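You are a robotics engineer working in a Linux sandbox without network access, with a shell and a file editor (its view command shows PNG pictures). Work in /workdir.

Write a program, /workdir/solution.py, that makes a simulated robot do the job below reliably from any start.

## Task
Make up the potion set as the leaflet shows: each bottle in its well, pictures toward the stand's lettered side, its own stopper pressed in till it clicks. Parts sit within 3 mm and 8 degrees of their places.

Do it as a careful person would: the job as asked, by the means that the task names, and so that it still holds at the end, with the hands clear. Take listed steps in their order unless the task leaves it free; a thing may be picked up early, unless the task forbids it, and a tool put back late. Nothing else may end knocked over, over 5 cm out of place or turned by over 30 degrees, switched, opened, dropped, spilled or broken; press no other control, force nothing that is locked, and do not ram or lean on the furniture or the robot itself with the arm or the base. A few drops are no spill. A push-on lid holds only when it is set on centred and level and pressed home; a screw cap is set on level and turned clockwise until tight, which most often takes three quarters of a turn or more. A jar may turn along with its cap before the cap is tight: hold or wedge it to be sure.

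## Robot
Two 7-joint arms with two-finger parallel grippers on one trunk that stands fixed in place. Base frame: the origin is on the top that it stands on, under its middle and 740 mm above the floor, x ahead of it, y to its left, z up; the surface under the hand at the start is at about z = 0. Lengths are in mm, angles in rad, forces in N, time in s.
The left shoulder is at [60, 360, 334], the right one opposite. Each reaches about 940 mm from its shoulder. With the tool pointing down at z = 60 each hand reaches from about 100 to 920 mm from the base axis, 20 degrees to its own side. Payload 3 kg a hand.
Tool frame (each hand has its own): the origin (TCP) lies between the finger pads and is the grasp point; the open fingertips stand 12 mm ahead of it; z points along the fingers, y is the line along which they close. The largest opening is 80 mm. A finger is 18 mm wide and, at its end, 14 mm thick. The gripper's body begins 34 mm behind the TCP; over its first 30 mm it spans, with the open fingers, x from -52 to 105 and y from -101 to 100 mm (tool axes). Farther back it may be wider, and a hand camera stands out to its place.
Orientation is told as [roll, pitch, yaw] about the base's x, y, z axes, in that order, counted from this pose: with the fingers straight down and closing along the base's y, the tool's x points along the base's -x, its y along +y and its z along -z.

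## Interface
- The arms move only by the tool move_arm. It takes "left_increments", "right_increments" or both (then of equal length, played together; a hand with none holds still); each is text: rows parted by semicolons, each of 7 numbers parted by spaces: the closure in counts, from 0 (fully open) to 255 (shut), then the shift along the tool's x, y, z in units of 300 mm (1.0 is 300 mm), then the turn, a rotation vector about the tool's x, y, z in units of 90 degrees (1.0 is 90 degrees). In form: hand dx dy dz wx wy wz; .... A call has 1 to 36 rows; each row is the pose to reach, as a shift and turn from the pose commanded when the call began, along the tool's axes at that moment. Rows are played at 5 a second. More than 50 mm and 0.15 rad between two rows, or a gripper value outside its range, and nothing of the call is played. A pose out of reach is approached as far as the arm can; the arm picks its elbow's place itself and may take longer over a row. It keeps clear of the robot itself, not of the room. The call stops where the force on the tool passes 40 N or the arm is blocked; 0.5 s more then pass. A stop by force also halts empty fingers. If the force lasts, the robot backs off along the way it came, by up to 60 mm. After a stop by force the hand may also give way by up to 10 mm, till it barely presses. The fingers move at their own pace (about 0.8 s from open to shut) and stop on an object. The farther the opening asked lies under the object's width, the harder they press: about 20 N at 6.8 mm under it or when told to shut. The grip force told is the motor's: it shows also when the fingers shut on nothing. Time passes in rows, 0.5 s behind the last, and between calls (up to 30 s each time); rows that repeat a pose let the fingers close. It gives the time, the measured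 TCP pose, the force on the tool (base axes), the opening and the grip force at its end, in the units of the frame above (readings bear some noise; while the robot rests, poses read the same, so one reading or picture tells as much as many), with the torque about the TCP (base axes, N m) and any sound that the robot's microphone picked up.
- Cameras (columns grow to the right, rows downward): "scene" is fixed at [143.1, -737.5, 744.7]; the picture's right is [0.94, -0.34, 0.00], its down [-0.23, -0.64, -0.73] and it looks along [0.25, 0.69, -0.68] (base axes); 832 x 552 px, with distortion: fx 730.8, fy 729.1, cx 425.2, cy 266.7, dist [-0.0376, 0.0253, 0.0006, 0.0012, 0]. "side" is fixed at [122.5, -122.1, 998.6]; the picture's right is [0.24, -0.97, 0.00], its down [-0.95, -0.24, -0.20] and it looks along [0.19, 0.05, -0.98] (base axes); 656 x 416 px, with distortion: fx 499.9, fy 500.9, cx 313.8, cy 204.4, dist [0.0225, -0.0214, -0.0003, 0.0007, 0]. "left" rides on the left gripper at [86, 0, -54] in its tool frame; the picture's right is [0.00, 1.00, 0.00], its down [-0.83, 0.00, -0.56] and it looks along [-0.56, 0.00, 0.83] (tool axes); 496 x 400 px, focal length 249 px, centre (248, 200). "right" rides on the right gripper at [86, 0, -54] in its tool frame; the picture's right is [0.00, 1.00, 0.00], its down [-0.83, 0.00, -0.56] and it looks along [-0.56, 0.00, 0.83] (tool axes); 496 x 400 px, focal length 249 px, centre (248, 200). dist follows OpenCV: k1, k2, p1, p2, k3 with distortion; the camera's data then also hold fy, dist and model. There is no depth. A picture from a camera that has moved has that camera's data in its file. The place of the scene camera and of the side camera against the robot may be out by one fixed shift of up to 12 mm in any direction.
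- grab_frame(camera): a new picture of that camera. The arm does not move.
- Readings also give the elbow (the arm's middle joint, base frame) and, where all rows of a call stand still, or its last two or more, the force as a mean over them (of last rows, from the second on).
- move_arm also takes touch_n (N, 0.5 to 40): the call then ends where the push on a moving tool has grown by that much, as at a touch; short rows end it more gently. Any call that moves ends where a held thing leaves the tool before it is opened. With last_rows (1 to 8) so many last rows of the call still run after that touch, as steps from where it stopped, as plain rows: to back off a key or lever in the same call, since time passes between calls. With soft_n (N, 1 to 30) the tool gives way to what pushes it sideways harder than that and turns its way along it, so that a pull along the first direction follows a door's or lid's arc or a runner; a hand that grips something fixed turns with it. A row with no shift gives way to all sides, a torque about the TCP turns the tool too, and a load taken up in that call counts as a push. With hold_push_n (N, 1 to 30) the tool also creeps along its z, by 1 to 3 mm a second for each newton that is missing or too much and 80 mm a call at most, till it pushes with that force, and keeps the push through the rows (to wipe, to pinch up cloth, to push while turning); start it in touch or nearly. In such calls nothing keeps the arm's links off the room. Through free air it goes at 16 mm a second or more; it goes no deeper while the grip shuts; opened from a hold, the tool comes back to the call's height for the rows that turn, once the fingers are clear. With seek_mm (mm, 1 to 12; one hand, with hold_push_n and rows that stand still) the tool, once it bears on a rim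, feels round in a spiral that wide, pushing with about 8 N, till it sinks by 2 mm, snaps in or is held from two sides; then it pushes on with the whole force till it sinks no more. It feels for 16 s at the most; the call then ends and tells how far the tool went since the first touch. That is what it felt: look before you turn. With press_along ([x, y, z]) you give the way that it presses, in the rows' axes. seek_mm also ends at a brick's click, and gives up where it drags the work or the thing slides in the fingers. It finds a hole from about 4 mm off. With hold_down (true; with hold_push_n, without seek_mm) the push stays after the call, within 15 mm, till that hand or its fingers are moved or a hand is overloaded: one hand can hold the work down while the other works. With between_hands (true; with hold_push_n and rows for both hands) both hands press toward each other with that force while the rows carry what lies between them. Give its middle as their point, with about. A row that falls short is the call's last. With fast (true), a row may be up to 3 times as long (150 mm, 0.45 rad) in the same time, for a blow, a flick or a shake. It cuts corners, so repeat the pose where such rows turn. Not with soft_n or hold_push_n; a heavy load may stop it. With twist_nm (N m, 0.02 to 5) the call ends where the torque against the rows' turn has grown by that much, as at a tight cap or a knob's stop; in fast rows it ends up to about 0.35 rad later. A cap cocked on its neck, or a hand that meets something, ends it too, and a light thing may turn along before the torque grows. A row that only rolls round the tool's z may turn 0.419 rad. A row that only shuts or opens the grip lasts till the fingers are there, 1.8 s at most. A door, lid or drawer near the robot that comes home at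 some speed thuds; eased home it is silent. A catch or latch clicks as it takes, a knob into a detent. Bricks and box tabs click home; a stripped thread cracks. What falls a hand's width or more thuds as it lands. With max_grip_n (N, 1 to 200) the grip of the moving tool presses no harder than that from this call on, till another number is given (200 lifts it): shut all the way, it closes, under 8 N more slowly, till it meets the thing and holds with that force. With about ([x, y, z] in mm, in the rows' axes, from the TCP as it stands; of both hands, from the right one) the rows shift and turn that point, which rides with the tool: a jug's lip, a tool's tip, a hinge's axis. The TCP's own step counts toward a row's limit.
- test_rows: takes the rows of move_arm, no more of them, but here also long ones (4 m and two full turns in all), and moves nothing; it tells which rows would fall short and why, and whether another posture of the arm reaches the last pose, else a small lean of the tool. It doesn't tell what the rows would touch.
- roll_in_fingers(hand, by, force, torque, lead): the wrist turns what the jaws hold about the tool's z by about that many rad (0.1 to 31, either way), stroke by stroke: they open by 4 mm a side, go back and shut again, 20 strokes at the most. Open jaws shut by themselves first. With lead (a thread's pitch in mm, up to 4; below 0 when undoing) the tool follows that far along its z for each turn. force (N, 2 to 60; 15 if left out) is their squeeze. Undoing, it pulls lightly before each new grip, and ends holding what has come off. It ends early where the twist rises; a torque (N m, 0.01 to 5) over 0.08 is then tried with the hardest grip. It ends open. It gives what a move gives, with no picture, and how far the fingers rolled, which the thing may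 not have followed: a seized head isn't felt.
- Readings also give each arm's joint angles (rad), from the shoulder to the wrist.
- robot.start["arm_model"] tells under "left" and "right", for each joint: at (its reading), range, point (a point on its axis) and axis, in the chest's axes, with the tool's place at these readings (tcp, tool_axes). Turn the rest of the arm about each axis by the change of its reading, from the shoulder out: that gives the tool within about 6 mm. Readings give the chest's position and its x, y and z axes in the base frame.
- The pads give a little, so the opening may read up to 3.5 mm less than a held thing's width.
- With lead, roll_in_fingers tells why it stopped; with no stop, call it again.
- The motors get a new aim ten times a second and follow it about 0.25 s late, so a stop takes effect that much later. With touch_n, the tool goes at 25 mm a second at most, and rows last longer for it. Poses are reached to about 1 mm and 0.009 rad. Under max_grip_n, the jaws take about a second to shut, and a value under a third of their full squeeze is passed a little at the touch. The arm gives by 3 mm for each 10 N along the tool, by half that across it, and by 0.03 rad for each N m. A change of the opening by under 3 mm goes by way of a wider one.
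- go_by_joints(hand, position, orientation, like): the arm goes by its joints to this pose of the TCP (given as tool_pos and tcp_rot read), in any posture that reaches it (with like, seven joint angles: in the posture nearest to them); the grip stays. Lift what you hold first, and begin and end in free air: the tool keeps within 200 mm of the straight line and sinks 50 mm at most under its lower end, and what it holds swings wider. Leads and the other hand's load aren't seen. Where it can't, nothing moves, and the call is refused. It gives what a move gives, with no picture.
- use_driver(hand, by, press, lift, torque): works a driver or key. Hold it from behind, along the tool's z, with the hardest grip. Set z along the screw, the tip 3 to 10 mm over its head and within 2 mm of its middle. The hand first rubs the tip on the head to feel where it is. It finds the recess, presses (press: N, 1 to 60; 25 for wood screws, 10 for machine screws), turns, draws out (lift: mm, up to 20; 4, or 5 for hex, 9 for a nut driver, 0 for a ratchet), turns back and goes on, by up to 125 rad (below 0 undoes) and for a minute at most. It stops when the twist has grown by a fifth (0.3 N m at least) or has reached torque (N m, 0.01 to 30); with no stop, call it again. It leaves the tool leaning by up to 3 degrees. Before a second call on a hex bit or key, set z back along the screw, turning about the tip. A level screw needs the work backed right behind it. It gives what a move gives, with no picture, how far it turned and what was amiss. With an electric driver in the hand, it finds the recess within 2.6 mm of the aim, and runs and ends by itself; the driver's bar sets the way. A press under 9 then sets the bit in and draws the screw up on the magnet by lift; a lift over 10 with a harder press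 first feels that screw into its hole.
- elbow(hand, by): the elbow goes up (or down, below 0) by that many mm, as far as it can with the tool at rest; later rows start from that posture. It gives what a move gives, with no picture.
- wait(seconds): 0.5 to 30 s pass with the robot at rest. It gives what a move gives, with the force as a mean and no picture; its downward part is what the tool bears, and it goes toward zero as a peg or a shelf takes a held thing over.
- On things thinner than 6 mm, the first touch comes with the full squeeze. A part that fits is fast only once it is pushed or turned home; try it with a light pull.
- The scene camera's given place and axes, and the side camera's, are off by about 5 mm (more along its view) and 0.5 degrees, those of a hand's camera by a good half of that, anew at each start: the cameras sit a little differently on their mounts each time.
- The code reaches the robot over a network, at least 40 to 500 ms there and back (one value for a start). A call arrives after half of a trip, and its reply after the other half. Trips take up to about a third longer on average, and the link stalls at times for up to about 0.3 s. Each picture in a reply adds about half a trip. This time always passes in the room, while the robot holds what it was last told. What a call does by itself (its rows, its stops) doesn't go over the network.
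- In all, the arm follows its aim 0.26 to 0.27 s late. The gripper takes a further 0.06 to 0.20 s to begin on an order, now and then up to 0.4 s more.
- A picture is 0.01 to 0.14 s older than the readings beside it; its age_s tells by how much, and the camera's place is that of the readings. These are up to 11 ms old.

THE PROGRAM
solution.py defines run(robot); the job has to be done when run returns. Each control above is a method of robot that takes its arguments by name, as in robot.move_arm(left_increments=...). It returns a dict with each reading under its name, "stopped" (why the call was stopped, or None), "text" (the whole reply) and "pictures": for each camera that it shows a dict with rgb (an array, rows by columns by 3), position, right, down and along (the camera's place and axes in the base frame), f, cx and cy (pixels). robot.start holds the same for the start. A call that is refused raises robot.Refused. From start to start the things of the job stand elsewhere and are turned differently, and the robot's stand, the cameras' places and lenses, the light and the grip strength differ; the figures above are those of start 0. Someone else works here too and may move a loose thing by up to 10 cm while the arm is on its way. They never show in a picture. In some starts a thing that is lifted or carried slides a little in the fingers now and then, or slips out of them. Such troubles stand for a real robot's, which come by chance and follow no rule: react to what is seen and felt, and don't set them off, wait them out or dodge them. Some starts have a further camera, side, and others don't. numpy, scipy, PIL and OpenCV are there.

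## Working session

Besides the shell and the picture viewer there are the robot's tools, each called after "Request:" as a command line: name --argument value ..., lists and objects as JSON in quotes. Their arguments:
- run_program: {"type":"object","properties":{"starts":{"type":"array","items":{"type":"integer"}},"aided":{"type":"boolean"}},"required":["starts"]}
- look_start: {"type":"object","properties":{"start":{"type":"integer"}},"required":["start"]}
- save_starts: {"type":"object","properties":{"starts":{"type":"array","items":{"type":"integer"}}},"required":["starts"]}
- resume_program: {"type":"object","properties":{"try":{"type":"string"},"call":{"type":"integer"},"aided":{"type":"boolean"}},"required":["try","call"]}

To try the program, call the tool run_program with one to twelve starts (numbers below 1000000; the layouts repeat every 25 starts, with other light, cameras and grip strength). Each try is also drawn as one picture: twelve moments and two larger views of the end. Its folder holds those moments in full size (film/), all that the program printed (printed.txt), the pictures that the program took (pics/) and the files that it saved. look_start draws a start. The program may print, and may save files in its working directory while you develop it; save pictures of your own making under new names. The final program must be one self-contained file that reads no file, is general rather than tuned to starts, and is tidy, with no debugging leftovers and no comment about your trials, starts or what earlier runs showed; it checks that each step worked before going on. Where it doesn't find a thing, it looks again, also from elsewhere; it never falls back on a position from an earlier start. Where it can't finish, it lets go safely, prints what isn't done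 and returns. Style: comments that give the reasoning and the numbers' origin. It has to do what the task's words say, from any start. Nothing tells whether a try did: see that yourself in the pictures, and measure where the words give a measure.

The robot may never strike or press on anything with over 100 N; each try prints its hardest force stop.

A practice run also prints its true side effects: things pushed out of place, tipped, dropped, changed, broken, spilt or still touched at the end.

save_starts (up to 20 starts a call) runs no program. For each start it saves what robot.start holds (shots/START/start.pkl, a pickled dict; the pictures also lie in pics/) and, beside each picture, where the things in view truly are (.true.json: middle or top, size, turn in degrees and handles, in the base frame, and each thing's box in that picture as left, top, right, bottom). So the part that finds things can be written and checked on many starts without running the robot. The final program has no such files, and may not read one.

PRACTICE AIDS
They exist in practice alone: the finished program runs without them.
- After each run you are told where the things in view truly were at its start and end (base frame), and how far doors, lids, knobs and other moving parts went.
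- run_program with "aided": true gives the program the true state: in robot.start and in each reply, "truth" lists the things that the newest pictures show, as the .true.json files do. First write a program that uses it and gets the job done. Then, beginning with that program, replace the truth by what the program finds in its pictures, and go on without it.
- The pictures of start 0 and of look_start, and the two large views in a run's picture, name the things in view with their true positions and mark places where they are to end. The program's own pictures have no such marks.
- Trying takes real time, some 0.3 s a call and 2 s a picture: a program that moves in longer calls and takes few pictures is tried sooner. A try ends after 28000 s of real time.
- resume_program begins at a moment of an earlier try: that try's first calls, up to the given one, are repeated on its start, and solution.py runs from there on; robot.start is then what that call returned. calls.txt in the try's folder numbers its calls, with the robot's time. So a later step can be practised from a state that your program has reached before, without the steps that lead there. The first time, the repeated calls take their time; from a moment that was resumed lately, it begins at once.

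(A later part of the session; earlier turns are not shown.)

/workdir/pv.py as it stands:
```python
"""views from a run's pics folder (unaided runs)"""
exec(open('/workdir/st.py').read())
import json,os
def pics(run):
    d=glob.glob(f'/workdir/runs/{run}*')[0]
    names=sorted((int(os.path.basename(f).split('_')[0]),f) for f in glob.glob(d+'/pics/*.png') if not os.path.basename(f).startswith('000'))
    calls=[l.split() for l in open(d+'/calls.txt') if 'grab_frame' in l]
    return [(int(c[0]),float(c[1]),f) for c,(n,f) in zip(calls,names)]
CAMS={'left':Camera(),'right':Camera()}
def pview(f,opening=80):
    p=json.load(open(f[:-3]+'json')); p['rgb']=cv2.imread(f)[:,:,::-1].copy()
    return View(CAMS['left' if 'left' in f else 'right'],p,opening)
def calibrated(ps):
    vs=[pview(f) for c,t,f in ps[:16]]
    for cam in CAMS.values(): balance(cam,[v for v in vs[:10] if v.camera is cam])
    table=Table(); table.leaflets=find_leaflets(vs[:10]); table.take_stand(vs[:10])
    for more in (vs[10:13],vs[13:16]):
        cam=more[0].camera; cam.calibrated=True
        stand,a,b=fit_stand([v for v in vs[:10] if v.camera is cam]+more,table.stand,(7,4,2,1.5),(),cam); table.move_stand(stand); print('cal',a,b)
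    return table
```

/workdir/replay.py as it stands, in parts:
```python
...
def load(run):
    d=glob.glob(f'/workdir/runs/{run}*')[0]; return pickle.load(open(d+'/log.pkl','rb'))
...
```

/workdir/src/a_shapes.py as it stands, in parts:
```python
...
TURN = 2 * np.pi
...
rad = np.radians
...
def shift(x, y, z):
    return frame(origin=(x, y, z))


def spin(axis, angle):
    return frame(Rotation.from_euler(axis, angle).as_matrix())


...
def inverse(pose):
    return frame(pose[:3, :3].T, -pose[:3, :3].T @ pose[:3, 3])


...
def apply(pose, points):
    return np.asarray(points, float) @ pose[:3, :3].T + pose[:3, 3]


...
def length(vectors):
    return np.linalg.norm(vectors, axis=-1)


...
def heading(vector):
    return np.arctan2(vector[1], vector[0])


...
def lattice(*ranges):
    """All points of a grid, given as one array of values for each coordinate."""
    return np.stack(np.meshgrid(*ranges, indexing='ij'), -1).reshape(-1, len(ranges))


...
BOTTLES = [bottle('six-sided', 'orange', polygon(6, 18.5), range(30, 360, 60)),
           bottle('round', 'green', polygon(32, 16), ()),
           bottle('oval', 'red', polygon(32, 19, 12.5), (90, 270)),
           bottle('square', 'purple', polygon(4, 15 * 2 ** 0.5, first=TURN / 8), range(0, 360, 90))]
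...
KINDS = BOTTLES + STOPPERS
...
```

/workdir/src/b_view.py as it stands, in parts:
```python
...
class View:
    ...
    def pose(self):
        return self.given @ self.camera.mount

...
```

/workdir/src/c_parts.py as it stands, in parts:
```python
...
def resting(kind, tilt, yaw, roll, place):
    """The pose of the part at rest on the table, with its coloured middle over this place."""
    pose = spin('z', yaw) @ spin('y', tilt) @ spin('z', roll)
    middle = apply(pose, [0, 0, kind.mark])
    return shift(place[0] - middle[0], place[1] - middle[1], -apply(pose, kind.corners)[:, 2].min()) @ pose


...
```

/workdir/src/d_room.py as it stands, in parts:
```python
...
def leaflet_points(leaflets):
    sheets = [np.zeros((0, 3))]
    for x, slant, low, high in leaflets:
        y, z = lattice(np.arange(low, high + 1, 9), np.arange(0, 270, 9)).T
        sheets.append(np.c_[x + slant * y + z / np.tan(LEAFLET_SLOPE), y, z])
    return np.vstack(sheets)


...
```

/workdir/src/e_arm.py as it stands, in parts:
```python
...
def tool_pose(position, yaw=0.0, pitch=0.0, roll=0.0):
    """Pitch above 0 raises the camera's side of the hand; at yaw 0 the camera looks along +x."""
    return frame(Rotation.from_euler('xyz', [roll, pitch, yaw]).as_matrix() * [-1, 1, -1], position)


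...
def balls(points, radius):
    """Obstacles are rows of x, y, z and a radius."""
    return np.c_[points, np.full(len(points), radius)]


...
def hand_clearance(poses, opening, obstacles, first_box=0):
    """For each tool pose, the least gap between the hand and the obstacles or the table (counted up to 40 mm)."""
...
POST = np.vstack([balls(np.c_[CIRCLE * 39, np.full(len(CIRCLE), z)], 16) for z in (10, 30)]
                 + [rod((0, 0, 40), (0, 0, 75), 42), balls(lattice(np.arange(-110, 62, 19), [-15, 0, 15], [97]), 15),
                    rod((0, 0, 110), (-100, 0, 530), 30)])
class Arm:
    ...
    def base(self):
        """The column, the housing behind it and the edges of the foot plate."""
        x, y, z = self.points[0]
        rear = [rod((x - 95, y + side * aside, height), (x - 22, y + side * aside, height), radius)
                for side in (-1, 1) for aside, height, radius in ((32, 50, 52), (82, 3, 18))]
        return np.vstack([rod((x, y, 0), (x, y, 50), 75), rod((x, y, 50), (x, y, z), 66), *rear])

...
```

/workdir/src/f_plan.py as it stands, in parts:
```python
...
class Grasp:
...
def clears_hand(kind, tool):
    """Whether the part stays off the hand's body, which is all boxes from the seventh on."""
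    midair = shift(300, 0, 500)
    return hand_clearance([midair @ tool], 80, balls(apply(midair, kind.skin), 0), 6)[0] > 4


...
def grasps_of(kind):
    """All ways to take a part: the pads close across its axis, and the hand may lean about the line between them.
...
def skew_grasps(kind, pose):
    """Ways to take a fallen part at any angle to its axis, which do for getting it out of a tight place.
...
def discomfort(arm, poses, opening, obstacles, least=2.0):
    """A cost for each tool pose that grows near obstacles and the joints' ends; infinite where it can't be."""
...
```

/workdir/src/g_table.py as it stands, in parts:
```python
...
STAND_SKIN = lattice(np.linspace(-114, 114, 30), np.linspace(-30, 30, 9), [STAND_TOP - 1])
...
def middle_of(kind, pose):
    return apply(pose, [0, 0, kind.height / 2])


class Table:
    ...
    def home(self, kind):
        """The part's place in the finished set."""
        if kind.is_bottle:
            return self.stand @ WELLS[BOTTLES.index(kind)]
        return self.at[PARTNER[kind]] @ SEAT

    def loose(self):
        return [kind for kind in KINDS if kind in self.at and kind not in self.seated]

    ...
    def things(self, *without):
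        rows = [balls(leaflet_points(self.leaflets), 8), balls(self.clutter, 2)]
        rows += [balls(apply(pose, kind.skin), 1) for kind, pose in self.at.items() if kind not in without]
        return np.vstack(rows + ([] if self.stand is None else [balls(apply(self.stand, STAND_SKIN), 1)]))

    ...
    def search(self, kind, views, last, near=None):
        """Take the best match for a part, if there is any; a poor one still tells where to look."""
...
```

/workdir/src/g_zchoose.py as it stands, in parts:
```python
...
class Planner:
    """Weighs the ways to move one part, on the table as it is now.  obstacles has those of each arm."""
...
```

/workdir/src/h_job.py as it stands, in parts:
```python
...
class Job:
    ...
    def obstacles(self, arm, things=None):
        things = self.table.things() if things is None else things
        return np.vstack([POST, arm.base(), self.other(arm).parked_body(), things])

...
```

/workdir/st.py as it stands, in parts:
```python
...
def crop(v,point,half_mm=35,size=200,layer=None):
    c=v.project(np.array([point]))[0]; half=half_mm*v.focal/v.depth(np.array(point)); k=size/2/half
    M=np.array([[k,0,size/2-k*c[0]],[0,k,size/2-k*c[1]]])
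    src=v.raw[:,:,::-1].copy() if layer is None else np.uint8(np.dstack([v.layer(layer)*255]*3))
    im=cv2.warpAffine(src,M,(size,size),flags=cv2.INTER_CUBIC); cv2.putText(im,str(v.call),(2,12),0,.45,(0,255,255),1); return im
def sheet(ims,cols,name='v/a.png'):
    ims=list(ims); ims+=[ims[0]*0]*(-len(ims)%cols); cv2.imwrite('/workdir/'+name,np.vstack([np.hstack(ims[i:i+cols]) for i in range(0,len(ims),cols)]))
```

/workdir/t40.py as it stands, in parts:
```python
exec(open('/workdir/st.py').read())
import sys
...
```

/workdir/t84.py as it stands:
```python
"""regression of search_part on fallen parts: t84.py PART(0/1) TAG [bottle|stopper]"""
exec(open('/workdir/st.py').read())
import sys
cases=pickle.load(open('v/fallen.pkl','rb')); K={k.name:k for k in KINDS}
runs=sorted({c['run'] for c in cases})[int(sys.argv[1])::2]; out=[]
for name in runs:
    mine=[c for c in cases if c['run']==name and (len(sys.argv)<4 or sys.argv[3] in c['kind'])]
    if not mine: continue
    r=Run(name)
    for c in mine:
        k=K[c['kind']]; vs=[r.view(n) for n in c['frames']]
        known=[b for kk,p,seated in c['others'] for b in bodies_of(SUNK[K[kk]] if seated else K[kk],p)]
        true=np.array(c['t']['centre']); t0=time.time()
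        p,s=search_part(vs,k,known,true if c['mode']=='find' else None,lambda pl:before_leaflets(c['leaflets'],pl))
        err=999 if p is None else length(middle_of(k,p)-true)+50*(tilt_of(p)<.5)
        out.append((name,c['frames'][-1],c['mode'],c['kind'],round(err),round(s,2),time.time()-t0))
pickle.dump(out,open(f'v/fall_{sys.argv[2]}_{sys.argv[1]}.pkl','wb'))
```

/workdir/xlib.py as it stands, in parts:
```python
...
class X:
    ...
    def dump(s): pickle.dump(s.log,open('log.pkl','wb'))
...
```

```bash
cd /workdir; cat src/e_arm.py
```

```text
# ------------------------------------------------------------------ the arms

class Setback(Exception):
    """A step did not go as it should; the job looks again and carries on."""


def tool_pose(position, yaw=0.0, pitch=0.0, roll=0.0):
    """Pitch above 0 raises the camera's side of the hand; at yaw 0 the camera looks along +x."""
    return frame(Rotation.from_euler('xyz', [roll, pitch, yaw]).as_matrix() * [-1, 1, -1], position)


def raised(pose, by):
    return shift(0, 0, by) @ pose


def hand_boxes(opening):
    """The hand as boxes in the tool frame: (least corner, greatest corner).  The first two are the fingertips."""
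    inner = opening / 2
    fingers = [[(-half, inner, front), (half, inner + thick, back)]
               for half, thick, front, back in ((9, 14, -6, 12), (10, 20, -14, -6), (10.5, 26, -34, -14))]
    mirrored = [[(a[0], -b[1], a[2]), (b[0], -a[1], b[2])] for a, b in fingers]
    return np.array([box for pair in zip(fingers, mirrored) for box in pair] + [
        [(-22, -101, -105), (22, 101, -34)],   # body
        [(-7, 40, -120), (7, 107, -68)],       # its cable
        [(-52, -18, -80), (-20, 18, -40)],     # the block behind it
        [(70, -16, -80), (106, 16, -42)],      # camera
        [(20, -16, -100), (100, 16, -68)],     # its strut
        [(-42, -90, -144), (42, -20, -106)],   # the last link's handle
        [(-48, -32, -250), (48, 32, -95)],     # the last link, as two crossed boxes
        [(-32, -48, -250), (32, 48, -95)]], float)


def balls(points, radius):
    """Obstacles are rows of x, y, z and a radius."""
    return np.c_[points, np.full(len(points), radius)]


def rod(a, b, radius):
    return balls(np.linspace(a, b, 2 + int(2 * length(np.subtract(b, a)) / radius)), radius)


def to_fence(middles, halves):
    """The gap between boxes or balls and the bounds of the arms' space: the table, and 240 mm beside the arms' bases.

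    The room beyond is not looked at, and may have a lamp or a wall.
    """
    return (np.minimum(middles - [-260, -600, 0], [900, 680, 2000] - middles) - halves).min(-1)


def hand_clearance(poses, opening, obstacles, first_box=0):
    """For each tool pose, the least gap between the hand and the obstacles or the table (counted up to 40 mm)."""
    poses, boxes = np.asarray(poses), hand_boxes(opening)
    middles, halves = boxes.mean(1), (boxes[:, 1] - boxes[:, 0]) / 2
    gaps = to_fence(apply_each(poses, middles), halves @ np.abs(poses[:, :3, :3]).transpose(0, 2, 1))
    # The table's height is known well, so the fingertips may come closer to it than to anything else.
    gaps = np.minimum(np.minimum(4 * gaps[:, :2].min(1), gaps[:, 2:].min(1)), 40)
    places, radii = obstacles[:, :3].T.copy(), obstacles[:, 3]
    within = np.add.outer([130, 162, 171], radii)  # 40 mm round all the boxes
    for i, pose in enumerate(poses):
        local = pose[:3, :3].T @ (places - pose[:3, 3:])
        near = np.all(np.abs(local - [[18], [0], [-119]]) < within, 0)
        if near.any():
            beyond = np.abs(local[:, None, near] - middles.T[:, first_box:, None]) - halves.T[:, first_box:, None]
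            distance = np.sqrt((np.maximum(beyond, 0) ** 2).sum(0)) + np.minimum(beyond.max(0), 0)
            gaps[i] = min(gaps[i], (distance - radii[near]).min())
    return gaps


# The post between the arms: its foot, its neck, its bracket and its slanting pole.
POST = np.vstack([balls(np.c_[CIRCLE * 39, np.full(len(CIRCLE), z)], 16) for z in (10, 30)]
                 + [rod((0, 0, 40), (0, 0, 75), 42), balls(lattice(np.arange(-110, 62, 19), [-15, 0, 15], [97]), 15),
                    rod((0, 0, 110), (-100, 0, 530), 30)])


class Arm:
    """One arm with its gripper and camera.  It moves along given poses; planning is the job's."""

    def __init__(self, robot, side):
        self.robot, self.side, self.reading = robot, side, robot.start
        self.sign = 1 if side == 'left' else -1
        model = robot.start['arm_model'][side]
        chest = frame(np.array(robot.start['chest axes']).T, robot.start['chest position'])
        self.zero, self.limits = np.array(model['at']), np.array(model['range'])
        self.points, self.axes = apply(chest, model['point']), np.array(model['axis']) @ chest[:3, :3].T
        self.zero_tool = chest @ frame(np.array(model['tool_axes']).T, model['tcp'])
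        self.camera = Camera()
        self.order = 80.0     # the opening last asked for; 0 grips
        self.clicked = False  # set by the sound of a stopper going home
        # High enough for the other arm to work underneath, and over the table: beside it there may be a wall or a lamp.
        self.park = tool_pose((300, 420 * self.sign, 570), -0.8 * self.sign)
        self.hub = tool_pose((360, 110 * self.sign, 240), -0.7 * self.sign)

    # ---- readings

    def ask(self, control, **arguments):
        """A sound is told in one reply only, so every call goes through here."""
        try:
            reply = getattr(self.robot, control)(**arguments)
        except self.robot.Refused as refusal:
            raise Setback(f'the robot refused {control}: {refusal}') from refusal
        self.clicked |= any(word in str(reply.get('heard')) for word in ('snap', 'click'))
        return reply

    @property
    def pose(self):
        roll, pitch, yaw = self.reading[self.side + '_tcp_rot']
        return tool_pose(self.reading[self.side + '_tool_pos'], yaw, pitch, roll)

    @property
    def opening(self):
        return self.reading[self.side + '_gripper_width']

    @property
    def push(self):
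        """How hard the tool presses down."""
        return self.reading[self.side + '_wrist_force'][2]

    def look(self):
        picture = self.ask('grab_frame', camera=self.side)['pictures'][self.side]
        return View(self.camera, picture, self.opening)

    # ---- kinematics

    def fold(self, pose):
        """A pose as radius and azimuth about the shoulder, height, wrist turn, pitch and roll.

        The wrist turn is the yaw less the azimuth; the last joint gives it 164
        degrees either way from a middle 45 degrees inward.  A straight line in
        these numbers keeps off both the arm's own base and that joint's ends.
        """
        offset = pose[:2, 3] - self.points[0, :2]
        roll, pitch, yaw = Rotation.from_matrix(pose[:3, :3] * [-1, 1, -1]).as_euler('xyz')
        middle = -self.sign * TURN / 8
        return np.array([length(offset), heading(offset), pose[2, 3],
                         middle + wrap(yaw - heading(offset) - middle), pitch, roll])

    def unfold(self, numbers):
        radius, azimuth, z, wrist, pitch, roll = numbers
        x, y = self.points[0, :2] + radius * np.array([np.cos(azimuth), np.sin(azimuth)])
        return tool_pose((x, y, z), azimuth + wrist, pitch, roll)

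    def forward(self, joints):
        """For rows of joint angles: the tool's axes and place, and a point and the axis of each joint."""
        turn, move = np.tile(np.eye(3), (len(joints), 1, 1)), np.zeros((len(joints), 3))
        points, axes = [], []
        for point, axis, angles in zip(self.points, self.axes, (joints - self.zero).T):
            points.append(turn @ point + move)
            axes.append(turn @ axis)
            turn = turn @ Rotation.from_rotvec(np.outer(angles, axis)).as_matrix()
            move = points[-1] - turn @ point
        return (turn @ self.zero_tool[:3, :3], turn @ self.zero_tool[:3, 3] + move,
                np.stack(points, 1), np.stack(axes, 1))

    def solve(self, poses):
        """Joint angles for these poses, elbow up, and how far each set stays from the joints' ends (rad)."""
        change = np.array([self.fold(pose) for pose in poses]) - self.fold(self.zero_tool)
        joints = np.tile(self.zero, (len(poses), 1))
        joints[:, 0] += change[:, 1] * np.sign(self.axes[0, 2])
        joints[:, 6] += change[:, 3] * np.sign(self.axes[6, 2])
        for _ in range(24):
            turn, tip, points, axes = self.forward(joints)
            miss = np.c_[(poses[:, :3, 3] - tip) / 300,
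                         Rotation.from_matrix(poses[:, :3, :3] @ turn.transpose(0, 2, 1)).as_rotvec()]
            slopes = np.concatenate([np.cross(axes, tip[:, None] - points) / 300, axes], 2)
            damped = slopes.transpose(0, 2, 1) @ slopes + 0.003 * np.eye(6)
            step = (slopes @ np.linalg.solve(damped, miss[..., None]))[..., 0]
            joints += step / np.maximum(1, np.abs(step).max(1, keepdims=True) / 0.25)
        spare = np.minimum(joints - self.limits[:, 0], self.limits[:, 1] - joints)
        spare[:, 3] = np.minimum(spare[:, 3], joints[:, 3] - 0.65)  # the elbow is straight at 0.47
        return joints, np.where(length(miss) < 0.01, spare.min(1), -1)

    def links(self, joints):
        """Balls round the forearm and the wrist, for rows of joint angles."""
        _, _, points, _ = self.forward(joints)
        elbow, wrist, last = points[:, 3], points[:, 5], points[:, 6]
        middles = np.stack([elbow + (wrist - elbow) * share for share in (0, 0.3, 0.55, 0.8, 1)] + [last], 1)
        return np.concatenate([middles, np.broadcast_to([[75], [70], [65], [75], [75], [60]], (len(joints), 6, 1))], 2)

    def base(self):
        """The column, the housing behind it and the edges of the foot plate."""
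        x, y, z = self.points[0]
        rear = [rod((x - 95, y + side * aside, height), (x - 22, y + side * aside, height), radius)
                for side in (-1, 1) for aside, height, radius in ((32, 50, 52), (82, 3, 18))]
        return np.vstack([rod((x, y, 0), (x, y, 50), 75), rod((x, y, 50), (x, y, z), 66), *rear])

    def parked_body(self):
        """The parked arm as the other one sees it; the last ball holds the hand with its camera."""
        joints = self.solve(self.park[None])[0]
        _, tip, points, axes = self.forward(joints)
        shoulder, across = points[0, 1], 70 * axes[0, 1]
        return np.vstack([self.base(), rod(shoulder - across, shoulder + across, 55), rod(shoulder, points[0, 3], 55),
                          balls(self.links(joints)[0, :, :3], 55), balls(tip + 80 * UP, 130)])

    # ---- moving

    def rows(self, start, poses):
        counts, turn, rows = round(255 * (1 - self.order / 80)), np.zeros(3), []
        for pose in poses:
            short = turn_between(start, pose)  # past half a turn, the way round has to stay the same
            turn = min(short, short - TURN * unit(short), key=lambda way: length(way - turn))
            step = np.r_[(inverse(start) @ pose)[:3, 3] / 300, turn / (TURN / 4)]
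            rows.append(f'{counts} ' + ' '.join(f'{value:.6f}' for value in step))
        return {self.side + '_increments': '; '.join(rows)}

    def reached(self, poses):
        """How many of these poses in a row the robot's own check lets the tool pass through."""
        try:
            short = re.search(r'fall short: row (\d+)', self.ask('test_rows', **self.rows(self.pose, poses))['text'])
        except Setback:
            return 0
        return int(short[1]) - 1 if short else len(poses)

    def is_at(self, pose):
        return length(self.pose[:3, 3] - pose[:3, 3]) < 6 and length(turn_between(self.pose, pose)) < 0.04

    def play(self, poses, start=None, **options):
        """Go through these poses, 0.2 s each.  Gives why the robot stopped, or None.

        Rows count from the commanded pose, which friction keeps a few mm from
        the true one; counting them from the measured pose takes that offset out.
        """
        start = self.pose if start is None else start
        for first in range(0, len(poses), 36):
            batch = poses[first:first + 36]
            self.reading = self.ask('move_arm', **self.rows(start, batch), **options)
            if self.reading['stopped']:
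                return self.reading['stopped']
            start = batch[-1]
        return None

    def slide(self, goal, step=15.0, start=None, **options):
        """A straight move in steps of at most so many mm."""
        start = self.pose if start is None else start
        move = step_between(start, goal)
        count = 1 + int(max(length(move[:3]) / step, length(move[3:]) / 0.1))
        return self.play([start @ nudge(move * k / count) for k in range(1, count + 1)], start, **options)

    def rise(self, by, step, **options):
        return self.slide(raised(self.pose, by), step, **options)

    @property
    def twisted(self):
        """The robot picks the elbow's place, and over many moves it winds the upper arm toward its stops."""
        return abs(self.reading[self.side + '_joint angles'][2]) > 1.2

    def swing(self, pose):
        """Go by the joints to a pose in free air, into the posture with the elbow on top."""
        roll, pitch, yaw = Rotation.from_matrix(pose[:3, :3] * [-1, 1, -1]).as_euler('xyz')
        with suppress(Setback):
            self.reading = self.ask('go_by_joints', hand=self.side, position=pose[:3, 3].tolist(),
                                    orientation=[roll, pitch, yaw], like=self.solve(pose[None])[0][0].tolist())

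    def set_opening(self, opening):
        self.order = float(np.clip(opening, 0, 80))
        self.play([self.pose] * 2)

    def sweep(self, start, goal, step):
        """Poses from start to goal round the shoulder, easing in and out; step is the longest in mm."""
        a, b = self.fold(start), self.fold(goal)
        way = length(np.array([b[0] - a[0], (b[1] - a[1]) * max(a[0], b[0]), b[2] - a[2]]))
        angle = length(np.array([b[1] - a[1] + b[3] - a[3], b[4] - a[4], b[5] - a[5]]))
        rows = max(way / step, angle / (0.0033 * step))
        count = int(np.ceil(rows)) + 2 if rows > 0.01 else 0
        speeds = np.minimum(np.minimum(np.arange(count) + 1, count - np.arange(count)), 3)
        return [self.unfold(a + (b - a) * share) for share in np.cumsum(speeds) / max(speeds.sum(), 1)]
```

```bash
cd /workdir; cat > t108.py <<'E'
exec(open('pv.py').read())
ps=pics('044_start9017'); tb=calibrated(ps); k=KINDS[4]; print(k.name,len(ps))
vs=[]
for c,t,f in ps:
    if 330<t<560: v=pview(f); v.call=c; vs.append(v)
print(' '.join('%d:%s'%(v.call,','.join('%d'%x for x in v.tool[:3,3])) for v in vs))
ims=[crop(v,np.array([453,-91,10.]),80,300)[::-1,::-1] for v in vs if length(v.pose[:3,3]-[453,-91,10])<260][:8]
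sheet(ims,4)
pickle.dump((tb.leaflets,{h:(c.mount,c.grey) for h,c in CAMS.items()}),open('v/9017.pkl','wb'))
E
python3 t108.py; cat src/d_room.py | head -150
```

```text
cal 948 964
cal 758 758
crystal stopper 268
249:386,69,329 253:300,29,246 257:200,118,232 261:301,229,247 271:385,-331,327 275:386,-128,324 279:299,-101,248 283:201,-140,232 287:302,-299,245 291:440,-58,172 295:481,-123,165 299:422,-38,110 303:393,-107,111 308:385,-329,327 312:387,-129,326 316:298,-101,247 320:201,-139,231 324:302,-299,247 334:384,269,327 338:386,68,325 342:300,31,246 346:201,116,232 350:301,230,247 354:441,-125,170 358:452,-13,150 362:437,-132,117 366:400,-122,112 373:386,269,325 377:386,69,324 381:300,30,246 385:200,118,233 389:301,230,247 399:384,-329,326 403:387,-130,325 407:300,-99,246 411:201,-141,232 415:299,-300,248


# ---------------------------------------------------- what else is on the table

LEAFLET_SLOPE = rad(63)  # a leaflet leans back on its own foot, and is 265 mm high


def find_leaflets(views):
    """The leaflets, from their print seen in two pictures.  Each is (x at y = 0, dx / dy, least y, greatest y)."""
    sift, matcher, points = cv2.SIFT_create(1500), cv2.BFMatcher(), [np.zeros((0, 3))]
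    marks = [sift.detectAndCompute(cv2.cvtColor(view.raw, cv2.COLOR_RGB2GRAY), view.clear) for view in views]
    sights = [(view, *mark) for view, mark in zip(views, marks) if len(mark[0]) > 1]
    for (a, keys_a, codes_a), (b, keys_b, codes_b) in combinations(sights, 2):
        pairs = [m for m, n in matcher.knnMatch(codes_a, codes_b, k=2) if m.distance < 0.8 * n.distance]
        base = b.pose[:3, 3] - a.pose[:3, 3]
        if not pairs or length(base) < 80:
            continue
        ray_a = a.rays(np.array([keys_a[m.queryIdx].pt for m in pairs]))
        ray_b = b.rays(np.array([keys_b[m.trainIdx].pt for m in pairs]))
        square = np.cross(ray_a, ray_b)
        reach = (np.cross(base, ray_b) * square).sum(1) / np.maximum(length(square) ** 2, 1e-6)
        meet = (np.abs(unit(square) @ base) < 6) & (length(square) > 0.15) & (reach > 0)
        points.append(a.pose[:3, 3] + ray_a[meet] * reach[meet, None])
    points = np.vstack(points)
    points = points[(points[:, 2] > 25) & (points[:, 2] < 280) & (points[:, 0] > 400) & (points[:, 0] < 850)]
    foot, y = points[:, 0] - points[:, 2] / np.tan(LEAFLET_SLOPE), points[:, 1]
    leaflets, taken = [], []
    while len(y) >= 12 and len(leaflets) < 3:
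        # A sheet is 420 mm wide: try one about each point, at each likely slant.
        on = max(((np.abs(foot - foot[i] - slant * (y - y[i])) < 6) & (np.abs(y - y[i]) < 220)
                  for i in range(0, len(y), 1 + len(y) // 150) for slant in np.arange(-0.3, 0.31, 0.03)), key=np.sum)
        if on.sum() < 12:
            break
        slant, x = np.polyfit(y[on], foot[on], 1) if np.ptp(y[on]) > 100 else (0, foot[on].min() - 10)
        low, high = np.percentile(y[on], [2, 98])
        # What was not seen of a sheet may lie to either side, but not in front of another sheet.
        spare = max(30, 420 - (high - low))
        leaflets.append((x, slant, max([low - spare] + [end for end in taken if end < low]),
                         min([high + spare] + [end for end in taken if end > high])))
        taken += [low, high]
        rest = (y < low - 30) | (y > high + 30)
        foot, y = foot[rest], y[rest]
    return leaflets


def leaflet_points(leaflets):
    sheets = [np.zeros((0, 3))]
    for x, slant, low, high in leaflets:
        y, z = lattice(np.arange(low, high + 1, 9), np.arange(0, 270, 9)).T
        sheets.append(np.c_[x + slant * y + z / np.tan(LEAFLET_SLOPE), y, z])
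    return np.vstack(sheets)


def before_leaflets(leaflets, places):
    x, y = places[:, 0], places[:, 1]
    return np.all([x > -1e9] + [(y < low) | (y > high) | (x < x0 + slant * y + 5)
                                for x0, slant, low, high in leaflets], 0)


def find_clutter(views, known, leaflets):
    """Points on the things that are not the job's: the wooden rack, and the other kit on its blue mat."""
    masks = [view.free(known) for view in views]
    xs, ys = np.arange(60, 620, 5.0), np.arange(-480, 560, 5.0)
    places = lattice(xs, ys)

    def level(z):
        return np.c_[places, np.full(len(places), z)]

    def solid(cells, size):
        cells = (cells & before_leaflets(leaflets, places)).reshape(len(xs), len(ys))
        return ndimage.binary_opening(cells, np.ones((size, size)))

    wood, seen = vote(views, 'wood', level(12), masks)
    points = [level(12)[solid((wood > 0.7) & (seen > 1), 3).ravel()]]
    patches, count = ndimage.label(solid(vote(views, 'blue', level(0), masks)[0] > 0.4, 2))
    if count:
        mat = np.zeros(patches.shape, np.uint8)
        blue = patches == 1 + np.bincount(patches[patches > 0] - 1).argmax()
        cv2.fillConvexPoly(mat, cv2.convexHull(cv2.findNonZero(np.uint8(blue))), 1)
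        # Something stands where the pictures show no blue.  The white ghost is
        # 96 mm high and 61 mm wide; the rest of that kit stays under 50 mm.
        blue, seen = vote(views, 'blue', level(2), masks)
        taken = solid(ndimage.binary_erosion(mat).ravel() & (seen > 0) & (blue < 0.45), 5)
        inward = ndimage.distance_transform_edt(taken).ravel()
        points += [level(z)[inward > cells] for z, cells in ((10, 0), (28, 1.5), (48, 3))]
        pale = np.mean([vote(views, 'pale', level(z), masks)[0] for z in (5, 25, 45, 65)], 0) ** 2 * (1 - blue)
        pale = ndimage.gaussian_filter(pale.reshape(taken.shape) * taken, 3.5)
        if pale.max() > 0.15:
            points += [np.c_[CIRCLE * radius + places[pale.argmax()], np.full(len(CIRCLE), z)] for z, radius in
                       ((10, 34), (25, 33), (40, 32), (55, 30), (70, 28), (82, 23), (92, 15), (100, 6))]
    return np.vstack(points)
```

View /workdir/v/a.png

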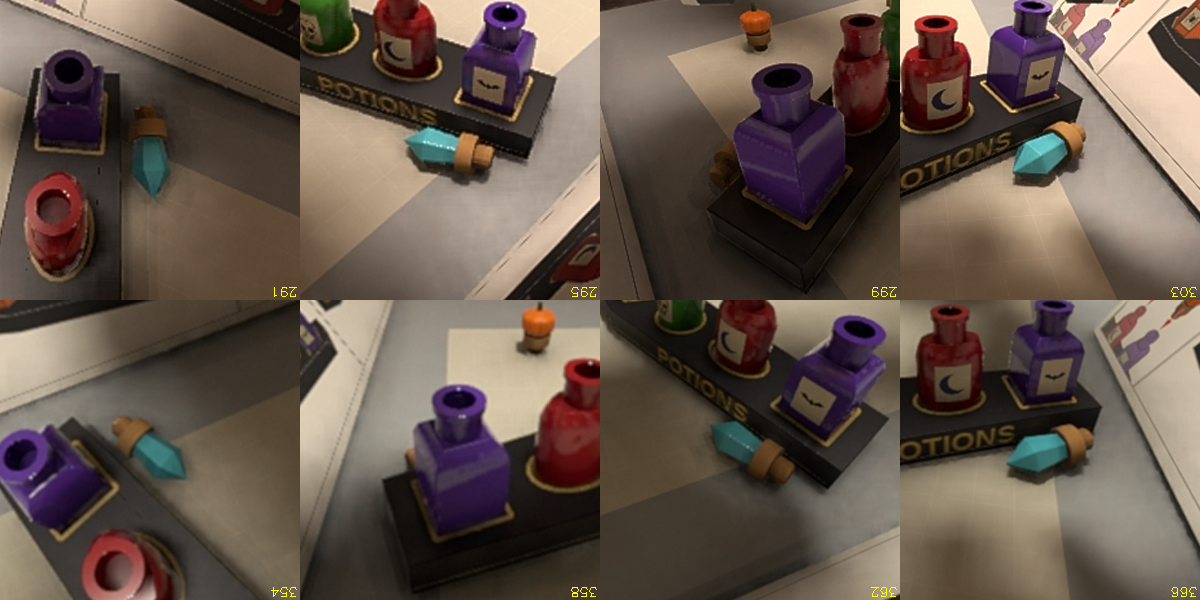

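```bash
cd /workdir; sed -n 95,200p src/a_shapes.py; cat > t109.py <<'E'
exec(open('pv.py').read())
leaf,cams=pickle.load(open('v/9017.pkl','rb'))
for h,(m,g) in cams.items(): CAMS[h].mount,CAMS[h].grey,CAMS[h].calibrated=m,g,True
ps=pics('044_start9017'); k=KINDS[4]
vs=[pview(f) for c,t,f in ps if c in (291,295,299,303)]
class R: pass
r=R(); r.start=pickle.load(open('shots/17/start.pkl','rb')); r.Refused=KeyError
job=Job(r); tb=job.table; tb.leaflets=leaf; print(leaf)
tb.stand=shift(369,-78,0)@spin('z',rad(20))
for b in BOTTLES: tb.at[b]=tb.home(b); tb.seated.add(b)
tb.search(k,vs,None,np.array([453,-91,10.])); P=tb.at[k]; print(P)
pickle.dump(P,open('v/9017p.pkl','wb'))
gs=skew_grasps(k,P); poses=P@np.array([g.tool for g in gs]); print(len(gs))
groups={'leaf':balls(leaflet_points(leaf),8),'bottles':np.vstack([balls(apply(tb.at[b],b.skin),1) for b in BOTTLES]),'stand':balls(apply(tb.stand,STAND_SKIN),1)}
rows=[]
for g,p in zip(gs,poses):
    c={n:hand_clearance([p],g.width+10,o)[0] for n,o in groups.items()}
    rows.append((min(c.values()),g.width,np.degrees(Rotation.from_matrix(p[:3,:3]*[-1,1,-1]).as_euler('xyz')).round(),p[:3,3].round(),{n:round(x,1) for n,x in c.items()},[discomfort(a,p[None],g.width+10,job.obstacles(a,tb.things(k)))[0] for a in job.arms]))
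for r_ in sorted(rows,key=lambda r:-r[0])[:12]: print(r_)
E
python3 t109.py
```

```text
# -------------------------------------------------------------------- shapes
# The sizes of the set's parts, as measured in close pictures and between the jaws.
# A part's frame has its origin under the middle of its foot; a bottle's picture
# and the stand's letters both face -y, so a seated bottle has the stand's axes.

def polygon(corners, rx=1.0, ry=None, first=0.0):
    angles = first + np.arange(corners) * TURN / corners
    return np.c_[rx * np.cos(angles), (ry or rx) * np.sin(angles)]


CIRCLE = polygon(24)


@dataclass(eq=False)
class Piece:
    """A convex piece: a cross-section, scaled at a few heights."""
    colour: str
    section: np.ndarray
    profile: list

    def __post_init__(self):
        self.corners = np.vstack([self.ring(z) for z, _ in self.profile])

    def ring(self, z):
        scale = np.interp(z, *zip(*self.profile))
        return np.c_[self.section * scale, np.full(len(self.section), z)]


@dataclass(eq=False)
class Kind:
    name: str
    colour: str
    pieces: list
    mark: float        # height of the middle of the coloured body or head
    flats: tuple = ()  # directions in which a bottle has faces for the pads
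    rests: tuple = ()  # tilts at which it can lie on the table

    def __post_init__(self):
        self.corners = np.vstack([piece.corners for piece in self.pieces])
        self.height = self.corners[:, 2].max()
        self.is_bottle = self.height > 60
        self.turns = bool(self.flats) or self.colour == 'cyan'  # whether its outline shows a turn about its axis
        self.signs = ('green', 'cork') if self.colour == 'white' else (self.colour,)  # what tells it from the table
        self.skin = np.vstack([piece.ring(z)[::max(1, len(piece.section) // 12)] for piece in self.pieces
                               for z in np.r_[piece.profile[0][0]:piece.profile[-1][0]:7, piece.profile[-1][0]]])


def bottle(name, colour, section, flats):
    return Kind(name + ' bottle', colour,
                [Piece(colour, section, [(0, 0.88), (1.9, 1), (47.5, 1), (51, 0.94), (54.5, 0.8)]),
                 Piece(colour, CIRCLE, [(54, 8.9), (67, 8.9)]),
                 Piece(colour, CIRCLE, [(67, 10.25), (70.1, 10.25)])],
                25, tuple(rad(flats)), (rad(90),))


def stopper(name, colour, head, mark, rests):
    return Kind(name + ' stopper', colour,
                [Piece('cork', CIRCLE, [(0, 4.5), (2, 6.3), (9, 6.3)]),
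                 Piece('cork', CIRCLE, [(9.4, 10.2), (17.3, 10.2), (18.3, 9.2)])] + head,
                mark, rests=tuple(rad(rests)))


# In the order of the leaflet's steps, which is also that of the wells.
BOTTLES = [bottle('six-sided', 'orange', polygon(6, 18.5), range(30, 360, 60)),
           bottle('round', 'green', polygon(32, 16), ()),
           bottle('oval', 'red', polygon(32, 19, 12.5), (90, 270)),
           bottle('square', 'purple', polygon(4, 15 * 2 ** 0.5, first=TURN / 8), range(0, 360, 90))]
STOPPERS = [
    stopper('crystal', 'cyan', [Piece('cyan', polygon(6), [(18.3, 7.5), (36, 10.3), (49.3, 0.3)])], 31, (94,)),
    stopper('toadstool', 'red',
            [Piece('white', CIRCLE, [(18.3, 5.5), (27.9, 4.5)]),
             Piece('red', CIRCLE, [(27.9, 12.9), (30.8, 13), (36, 9.2), (38.3, 5.5), (39.5, 1)])], 30, (82, 135)),
    stopper('eyeball', 'white',
            [Piece('white', CIRCLE, [(28.4 - 11.5 * np.cos(a), 11.5 * np.sin(a)) for a in np.linspace(0.5, 2.5, 10)]),
             Piece('green', CIRCLE, [(37.7, 6), (39.4, 3.3), (40, 1)])], 28.4, (88,)),
    stopper('pumpkin', 'orange',
            [Piece('orange', CIRCLE,
                   [(18.3, 9), (19, 11.2), (22, 12.1), (26, 12.4), (30, 12.3), (33.5, 10.5), (35, 4)]),
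             Piece('stem', polygon(8), [(35, 1.8), (42, 1.8)])], 26, (80, 134))]
KINDS = BOTTLES + STOPPERS
PARTNER = dict(zip(STOPPERS, BOTTLES))  # the bottle that the leaflet shows under each stopper

STAND_TOP, WELL_DEPTH, PLUG_LENGTH = 20.0, 16.0, 9.0
STAND_OUTLINE = np.array([(-114, -22), (-70, -33), (114, -24), (114, 24), (-70, 33), (-114, 22)], float)
WELLS = [shift(x, 0, 4) for x in (-84, -28, 28, 84)]  # a seated bottle in the stand's frame
SEAT = shift(0, 0, 61)                                # a seated stopper in its bottle's frame


def sunk(kind):
    """What shows of a seated part: a bottle stands 16 mm deep in its well, and a stopper's plug is hidden."""
    body = kind.pieces[0]
    shown = [replace(body, profile=[(STAND_TOP - 4.5, 1)] + body.profile[2:])] if kind.is_bottle else []
    return replace(kind, pieces=shown + kind.pieces[1:])


SUNK = {kind: sunk(kind) for kind in KINDS}

# The post between the arms has a flat bracket, here in slices, which reaches out over the table.
BRACKET = [lattice([x, x + 24], [-26, 26], [88, 106]) for x in range(-120, 72, 24)]
[(np.float64(510.1242880791075), np.float64(-0.0004914976134350373), np.float64(-355.8281852859811), np.float64(135.45314109993052)), (np.float64(493.20924486423365), np.float64(0.005303439401528437), np.float64(64.17181471401892), np.float64(693.1436950426612))]
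[[  0.04   0.44  -0.9  474.07]
 [  0.02  -0.9   -0.44 -80.29]
 [ -1.     0.    -0.04  11.07]
 [  0.     0.     0.     1.  ]]
432
(np.float64(-6.400454582735195), np.float64(40.0), array([  0.,  20., -15.]), array([463., -92.,  17.]), {'leaf': np.float64(-6.4), 'bottles': np.float64(-5.3), 'stand': np.float64(-4.1)}, [np.float64(inf), np.float64(inf)])
(np.float64(-6.428641711433496), np.float64(32.0), array([ 0., 20.,  0.]), array([465., -89.,  17.]), {'leaf': np.float64(-6.4), 'bottles': np.float64(-6.2), 'stand': np.float64(-4.9)}, [np.float64(inf), np.float64(inf)])
(np.float64(-6.552626939570591), np.float64(40.0), array([ -0.,  10., -30.]), array([460., -92.,  16.]), {'leaf': np.float64(-6.6), 'bottles': np.float64(-4.4), 'stand': np.float64(-4.5)}, [np.float64(inf), np.float64(inf)])
(np.float64(-6.90381222684163), np.float64(48.0), array([  0.,  20., -30.]), array([452., -90.,  17.]), {'leaf': np.float64(-4.8), 'bottles': np.float64(-6.9), 'stand': np.float64(-6.3)}, [np.float64(inf), np.float64(inf)])
(np.float64(-7.124191946066183), np.float64(32.0), array([  0.,  10., -15.]), array([462., -90.,  16.]), {'leaf': np.float64(2.1), 'bottles': np.float64(-7.1), 'stand': np.float64(-4.8)}, [np.float64(inf), np.float64(inf)])
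(np.float64(-7.587708448225008), np.float64(48.0), array([ -0.,  10., -30.]), array([450., -89.,  16.]), {'leaf': np.float64(0.4), 'bottles': np.float64(-7.6), 'stand': np.float64(-4.7)}, [np.float64(inf), np.float64(inf)])
(np.float64(-8.334582291602999), np.float64(32.0), array([ 0., 30.,  0.]), array([451., -89.,  18.]), {'leaf': np.float64(-8.0), 'bottles': np.float64(-8.3), 'stand': np.float64(-5.6)}, [np.float64(inf), np.float64(inf)])
(np.float64(-8.569447963321249), np.float64(56.0), array([  0.,   0., 135.]), array([451., -89.,  15.]), {'leaf': np.float64(-7.2), 'bottles': np.float64(-8.6), 'stand': np.float64(-3.0)}, [np.float64(inf), np.float64(inf)])
(np.float64(-8.569447963321249), np.float64(56.0), array([  0.,   0., -45.]), array([451., -89.,  15.]), {'leaf': np.float64(-7.2), 'bottles': np.float64(-8.6), 'stand': np.float64(-3.0)}, [np.float64(inf), np.float64(inf)])
(np.float64(-8.726443893303674), np.float64(56.0), array([  0.,   0., 135.]), array([455., -93.,  15.]), {'leaf': np.float64(-8.7), 'bottles': np.float64(-5.0), 'stand': np.float64(-3.0)}, [np.float64(inf), np.float64(inf)])
(np.float64(-8.726443893303674), np.float64(56.0), array([  0.,   0., -45.]), array([455., -93.,  15.]), {'leaf': np.float64(-8.7), 'bottles': np.float64(-5.0), 'stand': np.float64(-3.0)}, [np.float64(inf), np.float64(inf)])
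(np.float64(-9.01175752217892), np.float64(40.0), array([  0.,   0., -30.]), array([459., -91.,  15.]), {'leaf': np.float64(-2.1), 'bottles': np.float64(-9.0), 'stand': np.float64(-3.0)}, [np.float64(inf), np.float64(inf)])
```

```bash
cd /workdir; cat fall.sh; cat > mc.py <<'E'
"""fallen parts: roll from the carry path in a random direction until something stops them"""
exec(open('/workdir/st.py').read())
K={k.name:k for k in KINDS}
STATES=[f for f in sorted(glob.glob('runs/03[0-4]*/states.pkl'))]
def setup(f,kind):
    n=int(f.split('start')[1].split('/')[0]); sts=pickle.load(open(f,'rb'))
    st=[s for c,s in sorted(sts.items()) if len(s['seated'])==KINDS.index(kind) and kind.name in s['at']]
    if not st: return None
    st=st[0]
    class R: pass
    r=R(); r.start=pickle.load(open(f'shots/{n%25}/start.pkl','rb')); r.Refused=KeyError
    job=Job(r); tb=job.table
    tb.stand,tb.leaflets,tb.clutter=st['stand'],st['leaflets'],st['clutter']
    tb.at={K[k]:p for k,p in st['at'].items()}; tb.sure={K[k] for k in st['sure']}; tb.seated={K[k] for k in st['seated']}
    return job
def case(seed):
    rng=np.random.default_rng(seed); f=STATES[rng.integers(len(STATES))]; kind=KINDS[rng.integers(8)]
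    job=setup(f,kind)
    if job is None: return None
    tb=job.table; obs=np.vstack([tb.things(kind),POST]+[a.base() for a in job.arms]); obs[obs[:,3]==8,3]=3; obs=obs[obs[:,2]-obs[:,3]<45]
    def gap(P):
        s=apply(P,kind.skin); o=obs[length(obs[:,:2]-s.mean(0)[:2])-obs[:,3]<70]
        return (length(s[:,None]-o[:,:3])-o[:,3]).min() if len(o) else 50
    a,b=tb.at[kind][:2,3],tb.home(kind)[:2,3]
    for _ in range(50):
        p=a+(b-a)*rng.random()+rng.normal(0,20,2); yaw=rng.random()*TURN
        P=resting(kind,kind.rests[0],yaw,-kind.flats[0] if kind.flats else 0,p)
        l=apply(inverse(tb.stand)@P,kind.skin)
        if gap(P)>4 and not np.any((np.abs(l[:,0])<114)&(np.abs(l[:,1])<30)): break
    else: return None
    d=np.array([-np.sin(yaw),np.cos(yaw),0]); touched=False
    for _ in range(int(rng.exponential(25 if kind.flats else 70)/2)):
        Q=shift(*2*d)@P; l=apply(inverse(tb.stand)@Q,kind.skin)
        if gap(Q)<1 or np.any((np.abs(l[:,0])<114)&(np.abs(l[:,1])<28)): touched=True; break
        P=Q
    tb.at[kind]=P
    return job,kind,touched,f
def graspable(job,kind,P):
    pl=Planner(kind,job.table,{arm:job.obstacles(arm,job.table.things(kind)) for arm in job.arms})
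    for gs in (grasps_of(kind),None):
        gs=gs or skew_grasps(kind,P)
        for arm,w in product(job.arms,{g.width for g in gs}):
            if np.isfinite(discomfort(arm,P@np.array([g.tool for g in gs if g.width==w]),w+10,pl.obstacles[arm])).any(): return True
    return False
def where(job,kind,P):
    m=middle_of(kind,P); tb=job.table; l=apply(inverse(tb.stand),m)
    return 'at %s stand %s leaflet %.0f'%(m[:2].round(),l[:2].round(),length(leaflet_points(tb.leaflets)-m).min())
E
cat > t110.py <<'E'
exec(open('mc.py').read())
n=0; t0=time.time()
for seed in range(int(sys.argv[1]),600,2):
    c=case(seed)
    if not c: continue
    job,kind,touched,f=c; n+=1
    if not graspable(job,kind,job.table.at[kind]): print(seed,kind.name,touched,where(job,kind,job.table.at[kind]),flush=True)
    if time.time()-t0>400: break
print('cases',n)
E
export OMP_NUM_THREADS=1 OPENBLAS_NUM_THREADS=1; (python3 t110.py 0 > v/m0.txt 2>&1 & python3 t110.py 1 > v/m1.txt 2>&1; wait); cat v/m0.txt v/m1.txt
```

```text
#!/bin/bash
export OMP_NUM_THREADS=1 OPENBLAS_NUM_THREADS=1
python3 t84.py 0 $1 $2 & python3 t84.py 1 $1 $2; wait
python3 - $1 <<'PY'
import pickle,sys
o=sum((pickle.load(open(f'v/fall_{sys.argv[1]}_{i}.pkl','rb')) for i in (0,1)),[])
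for mode in ('survey','find'):
    m=[x for x in o if x[2]==mode]; print(mode,len(m),'ok',sum(x[4]<8 for x in m),'near',sum(8<=x[4]<90 for x in m),'time %.1f'%(sum(x[6] for x in m)/len(m)))
for x in sorted(o):
    if x[4]>=8: print('  ',*x[:6])
PY
16 crystal stopper False at [102.  -2.] stand [142. 284.] leaflet 410
54 round bottle True at [337.  43.] stand [-81. -62.] leaflet 224
132 round bottle True at [360.  -5.] stand [-31. -50.] leaflet 209
188 six-sided bottle True at [ 393. -150.] stand [56. 49.] leaflet 191
234 eyeball stopper True at [71.  7.] stand [ -67. -211.] leaflet 379
254 square bottle False at [ 365. -131.] stand [-16. -52.] leaflet 211
278 toadstool stopper True at [69.  7.] stand [-254.  180.] leaflet 443
282 crystal stopper True at [ 55. -40.] stand [ -34. -317.] leaflet 458
362 round bottle True at [ 412. -156.] stand [-6. 45.] leaflet 110
432 toadstool stopper True at [ 191. -165.] stand [115.  68.] leaflet 280
474 eyeball stopper False at [413. -83.] stand [-80.  47.] leaflet 113
486 eyeball stopper True at [71.  8.] stand [136. 318.] leaflet 439
548 round bottle True at [276. -61.] stand [-81.  47.] leaflet 238
552 six-sided bottle False at [123.  53.] stand [-122. -153.] leaflet 318
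554 pumpkin stopper False at [ 527. -114.] stand [106.  59.] leaflet 42
cases 300
1 crystal stopper False at [ 286. -118.] stand [ 21. -78.] leaflet 225
39 crystal stopper True at [ 356. -106.] stand [-15.  41.] leaflet 199
137 eyeball stopper True at [447. -31.] stand [127. -10.] leaflet 80
217 eyeball stopper False at [518. 142.] stand [-315.  139.] leaflet 31
411 six-sided bottle False at [ 182. -136.] stand [-159.  120.] leaflet 324
443 six-sided bottle True at [ 401. -252.] stand [-10. -49.] leaflet 122
491 eyeball stopper True at [ 103. -281.] stand [-106.  158.] leaflet 427
cases 299
```

```bash
cd /workdir; cat >> mc.py <<'E'
HARD=[16,54,132,188,234,254,278,282,362,432,474,486,548,552,554,1,39,137,217,411,443,491,-1]
_case=case
def case(seed):
    if seed>=0: return _case(seed)
    leaf,cams=pickle.load(open('v/9017.pkl','rb')); k=KINDS[4]
    class R: pass
    r=R(); r.start=pickle.load(open('shots/17/start.pkl','rb')); r.Refused=KeyError
    job=Job(r); tb=job.table; tb.leaflets=leaf; tb.stand=shift(369,-78,0)@spin('z',rad(20))
    for b in BOTTLES: tb.at[b]=tb.home(b); tb.seated.add(b)
    tb.at[k]=pickle.load(open('v/9017p.pkl','rb')); return job,k,True,''
def alone(job,kind):
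    for o in job.table.loose():
        if o is not kind: del job.table.at[o]
E
cat > t111.py <<'E'
exec(open('mc.py').read())
old=skew_grasps
def wide(kind, pose):
    heights, grasps = (kind.mark, 10, 45, 62) if kind.is_bottle else (kind.mark, 13), []
    for height, yaw, pitch, aside in lattice(heights, heading(pose[:,2])+np.arange(24) * TURN / 24, rad(np.arange(-40, 71, 10)),(-6,0,6)):
        point = apply(pose, [0, 0, height])+aside*np.array([np.cos(yaw),np.sin(yaw),0])
        back = max(3, 12 + (3 + 9 * abs(np.sin(pitch)) - point[2]) / np.cos(pitch))
        tool = inverse(pose) @ tool_pose(point, yaw, pitch) @ shift(0, 0, -back)
        x, y, _ = apply(inverse(tool), kind.skin).T
        y = y[np.abs(x) < 14]
        tool = tool @ shift(0, (y.min() + y.max()) / 2, 0)
        if np.ptp(y) < 71 and clears_hand(kind, tool): grasps.append(Grasp(tool, min(70,8 * np.ceil(np.ptp(y) / 8)), 0))
    return grasps
for seed in HARD[int(sys.argv[1])::2]:
    job,kind,touched,f=case(seed); P=job.table.at[kind]; alone(job,kind)
    skew_grasps=old; a=graspable(job,kind,P); skew_grasps=wide; b=graspable(job,kind,P)
    print(seed,kind.name,where(job,kind,P),'alone',a,'wide',b,flush=True)
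E
export OMP_NUM_THREADS=1 OPENBLAS_NUM_THREADS=1; time (python3 t111.py 0 > v/m0.txt 2>&1 & python3 t111.py 1 > v/m1.txt 2>&1; wait); cat v/m0.txt v/m1.txt
```

```text
16 crystal stopper at [102.  -2.] stand [142. 284.] leaflet 410 alone True wide True
132 round bottle at [360.  -5.] stand [-31. -50.] leaflet 209 alone True wide True
234 eyeball stopper at [71.  7.] stand [ -67. -211.] leaflet 379 alone False wide False
278 toadstool stopper at [69.  7.] stand [-254.  180.] leaflet 443 alone False wide False
362 round bottle at [ 412. -156.] stand [-6. 45.] leaflet 110 alone False wide True
474 eyeball stopper at [413. -83.] stand [-80.  47.] leaflet 113 alone False wide False
548 round bottle at [276. -61.] stand [-81.  47.] leaflet 238 alone False wide False
554 pumpkin stopper at [ 527. -114.] stand [106.  59.] leaflet 42 alone False wide False
39 crystal stopper at [ 356. -106.] stand [-15.  41.] leaflet 199 alone False wide True
217 eyeball stopper at [518. 142.] stand [-315.  139.] leaflet 31 alone False wide False
443 six-sided bottle at [ 401. -252.] stand [-10. -49.] leaflet 122 alone False wide True
-1 crystal stopper at [452. -91.] stand [ 73. -41.] leaflet 59 alone False wide False
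54 round bottle at [337.  43.] stand [-81. -62.] leaflet 224 alone True wide True
188 six-sided bottle at [ 393. -150.] stand [56. 49.] leaflet 191 alone False wide True
254 square bottle at [ 365. -131.] stand [-16. -52.] leaflet 211 alone False wide True
282 crystal stopper at [ 55. -40.] stand [ -34. -317.] leaflet 458 alone False wide True
432 toadstool stopper at [ 191. -165.] stand [115.  68.] leaflet 280 alone False wide True
486 eyeball stopper at [71.  8.] stand [136. 318.] leaflet 439 alone False wide False
552 six-sided bottle at [123.  53.] stand [-122. -153.] leaflet 318 alone True wide True
1 crystal stopper at [ 286. -118.] stand [ 21. -78.] leaflet 225 alone True wide True
137 eyeball stopper at [447. -31.] stand [127. -10.] leaflet 80 alone False wide False
411 six-sided bottle at [ 182. -136.] stand [-159.  120.] leaflet 324 alone False wide True
491 eyeball stopper at [ 103. -281.] stand [-106.  158.] leaflet 427 alone False wide True
real	0m59.277s
user	1m28.941s
sys	0m0.173s
```

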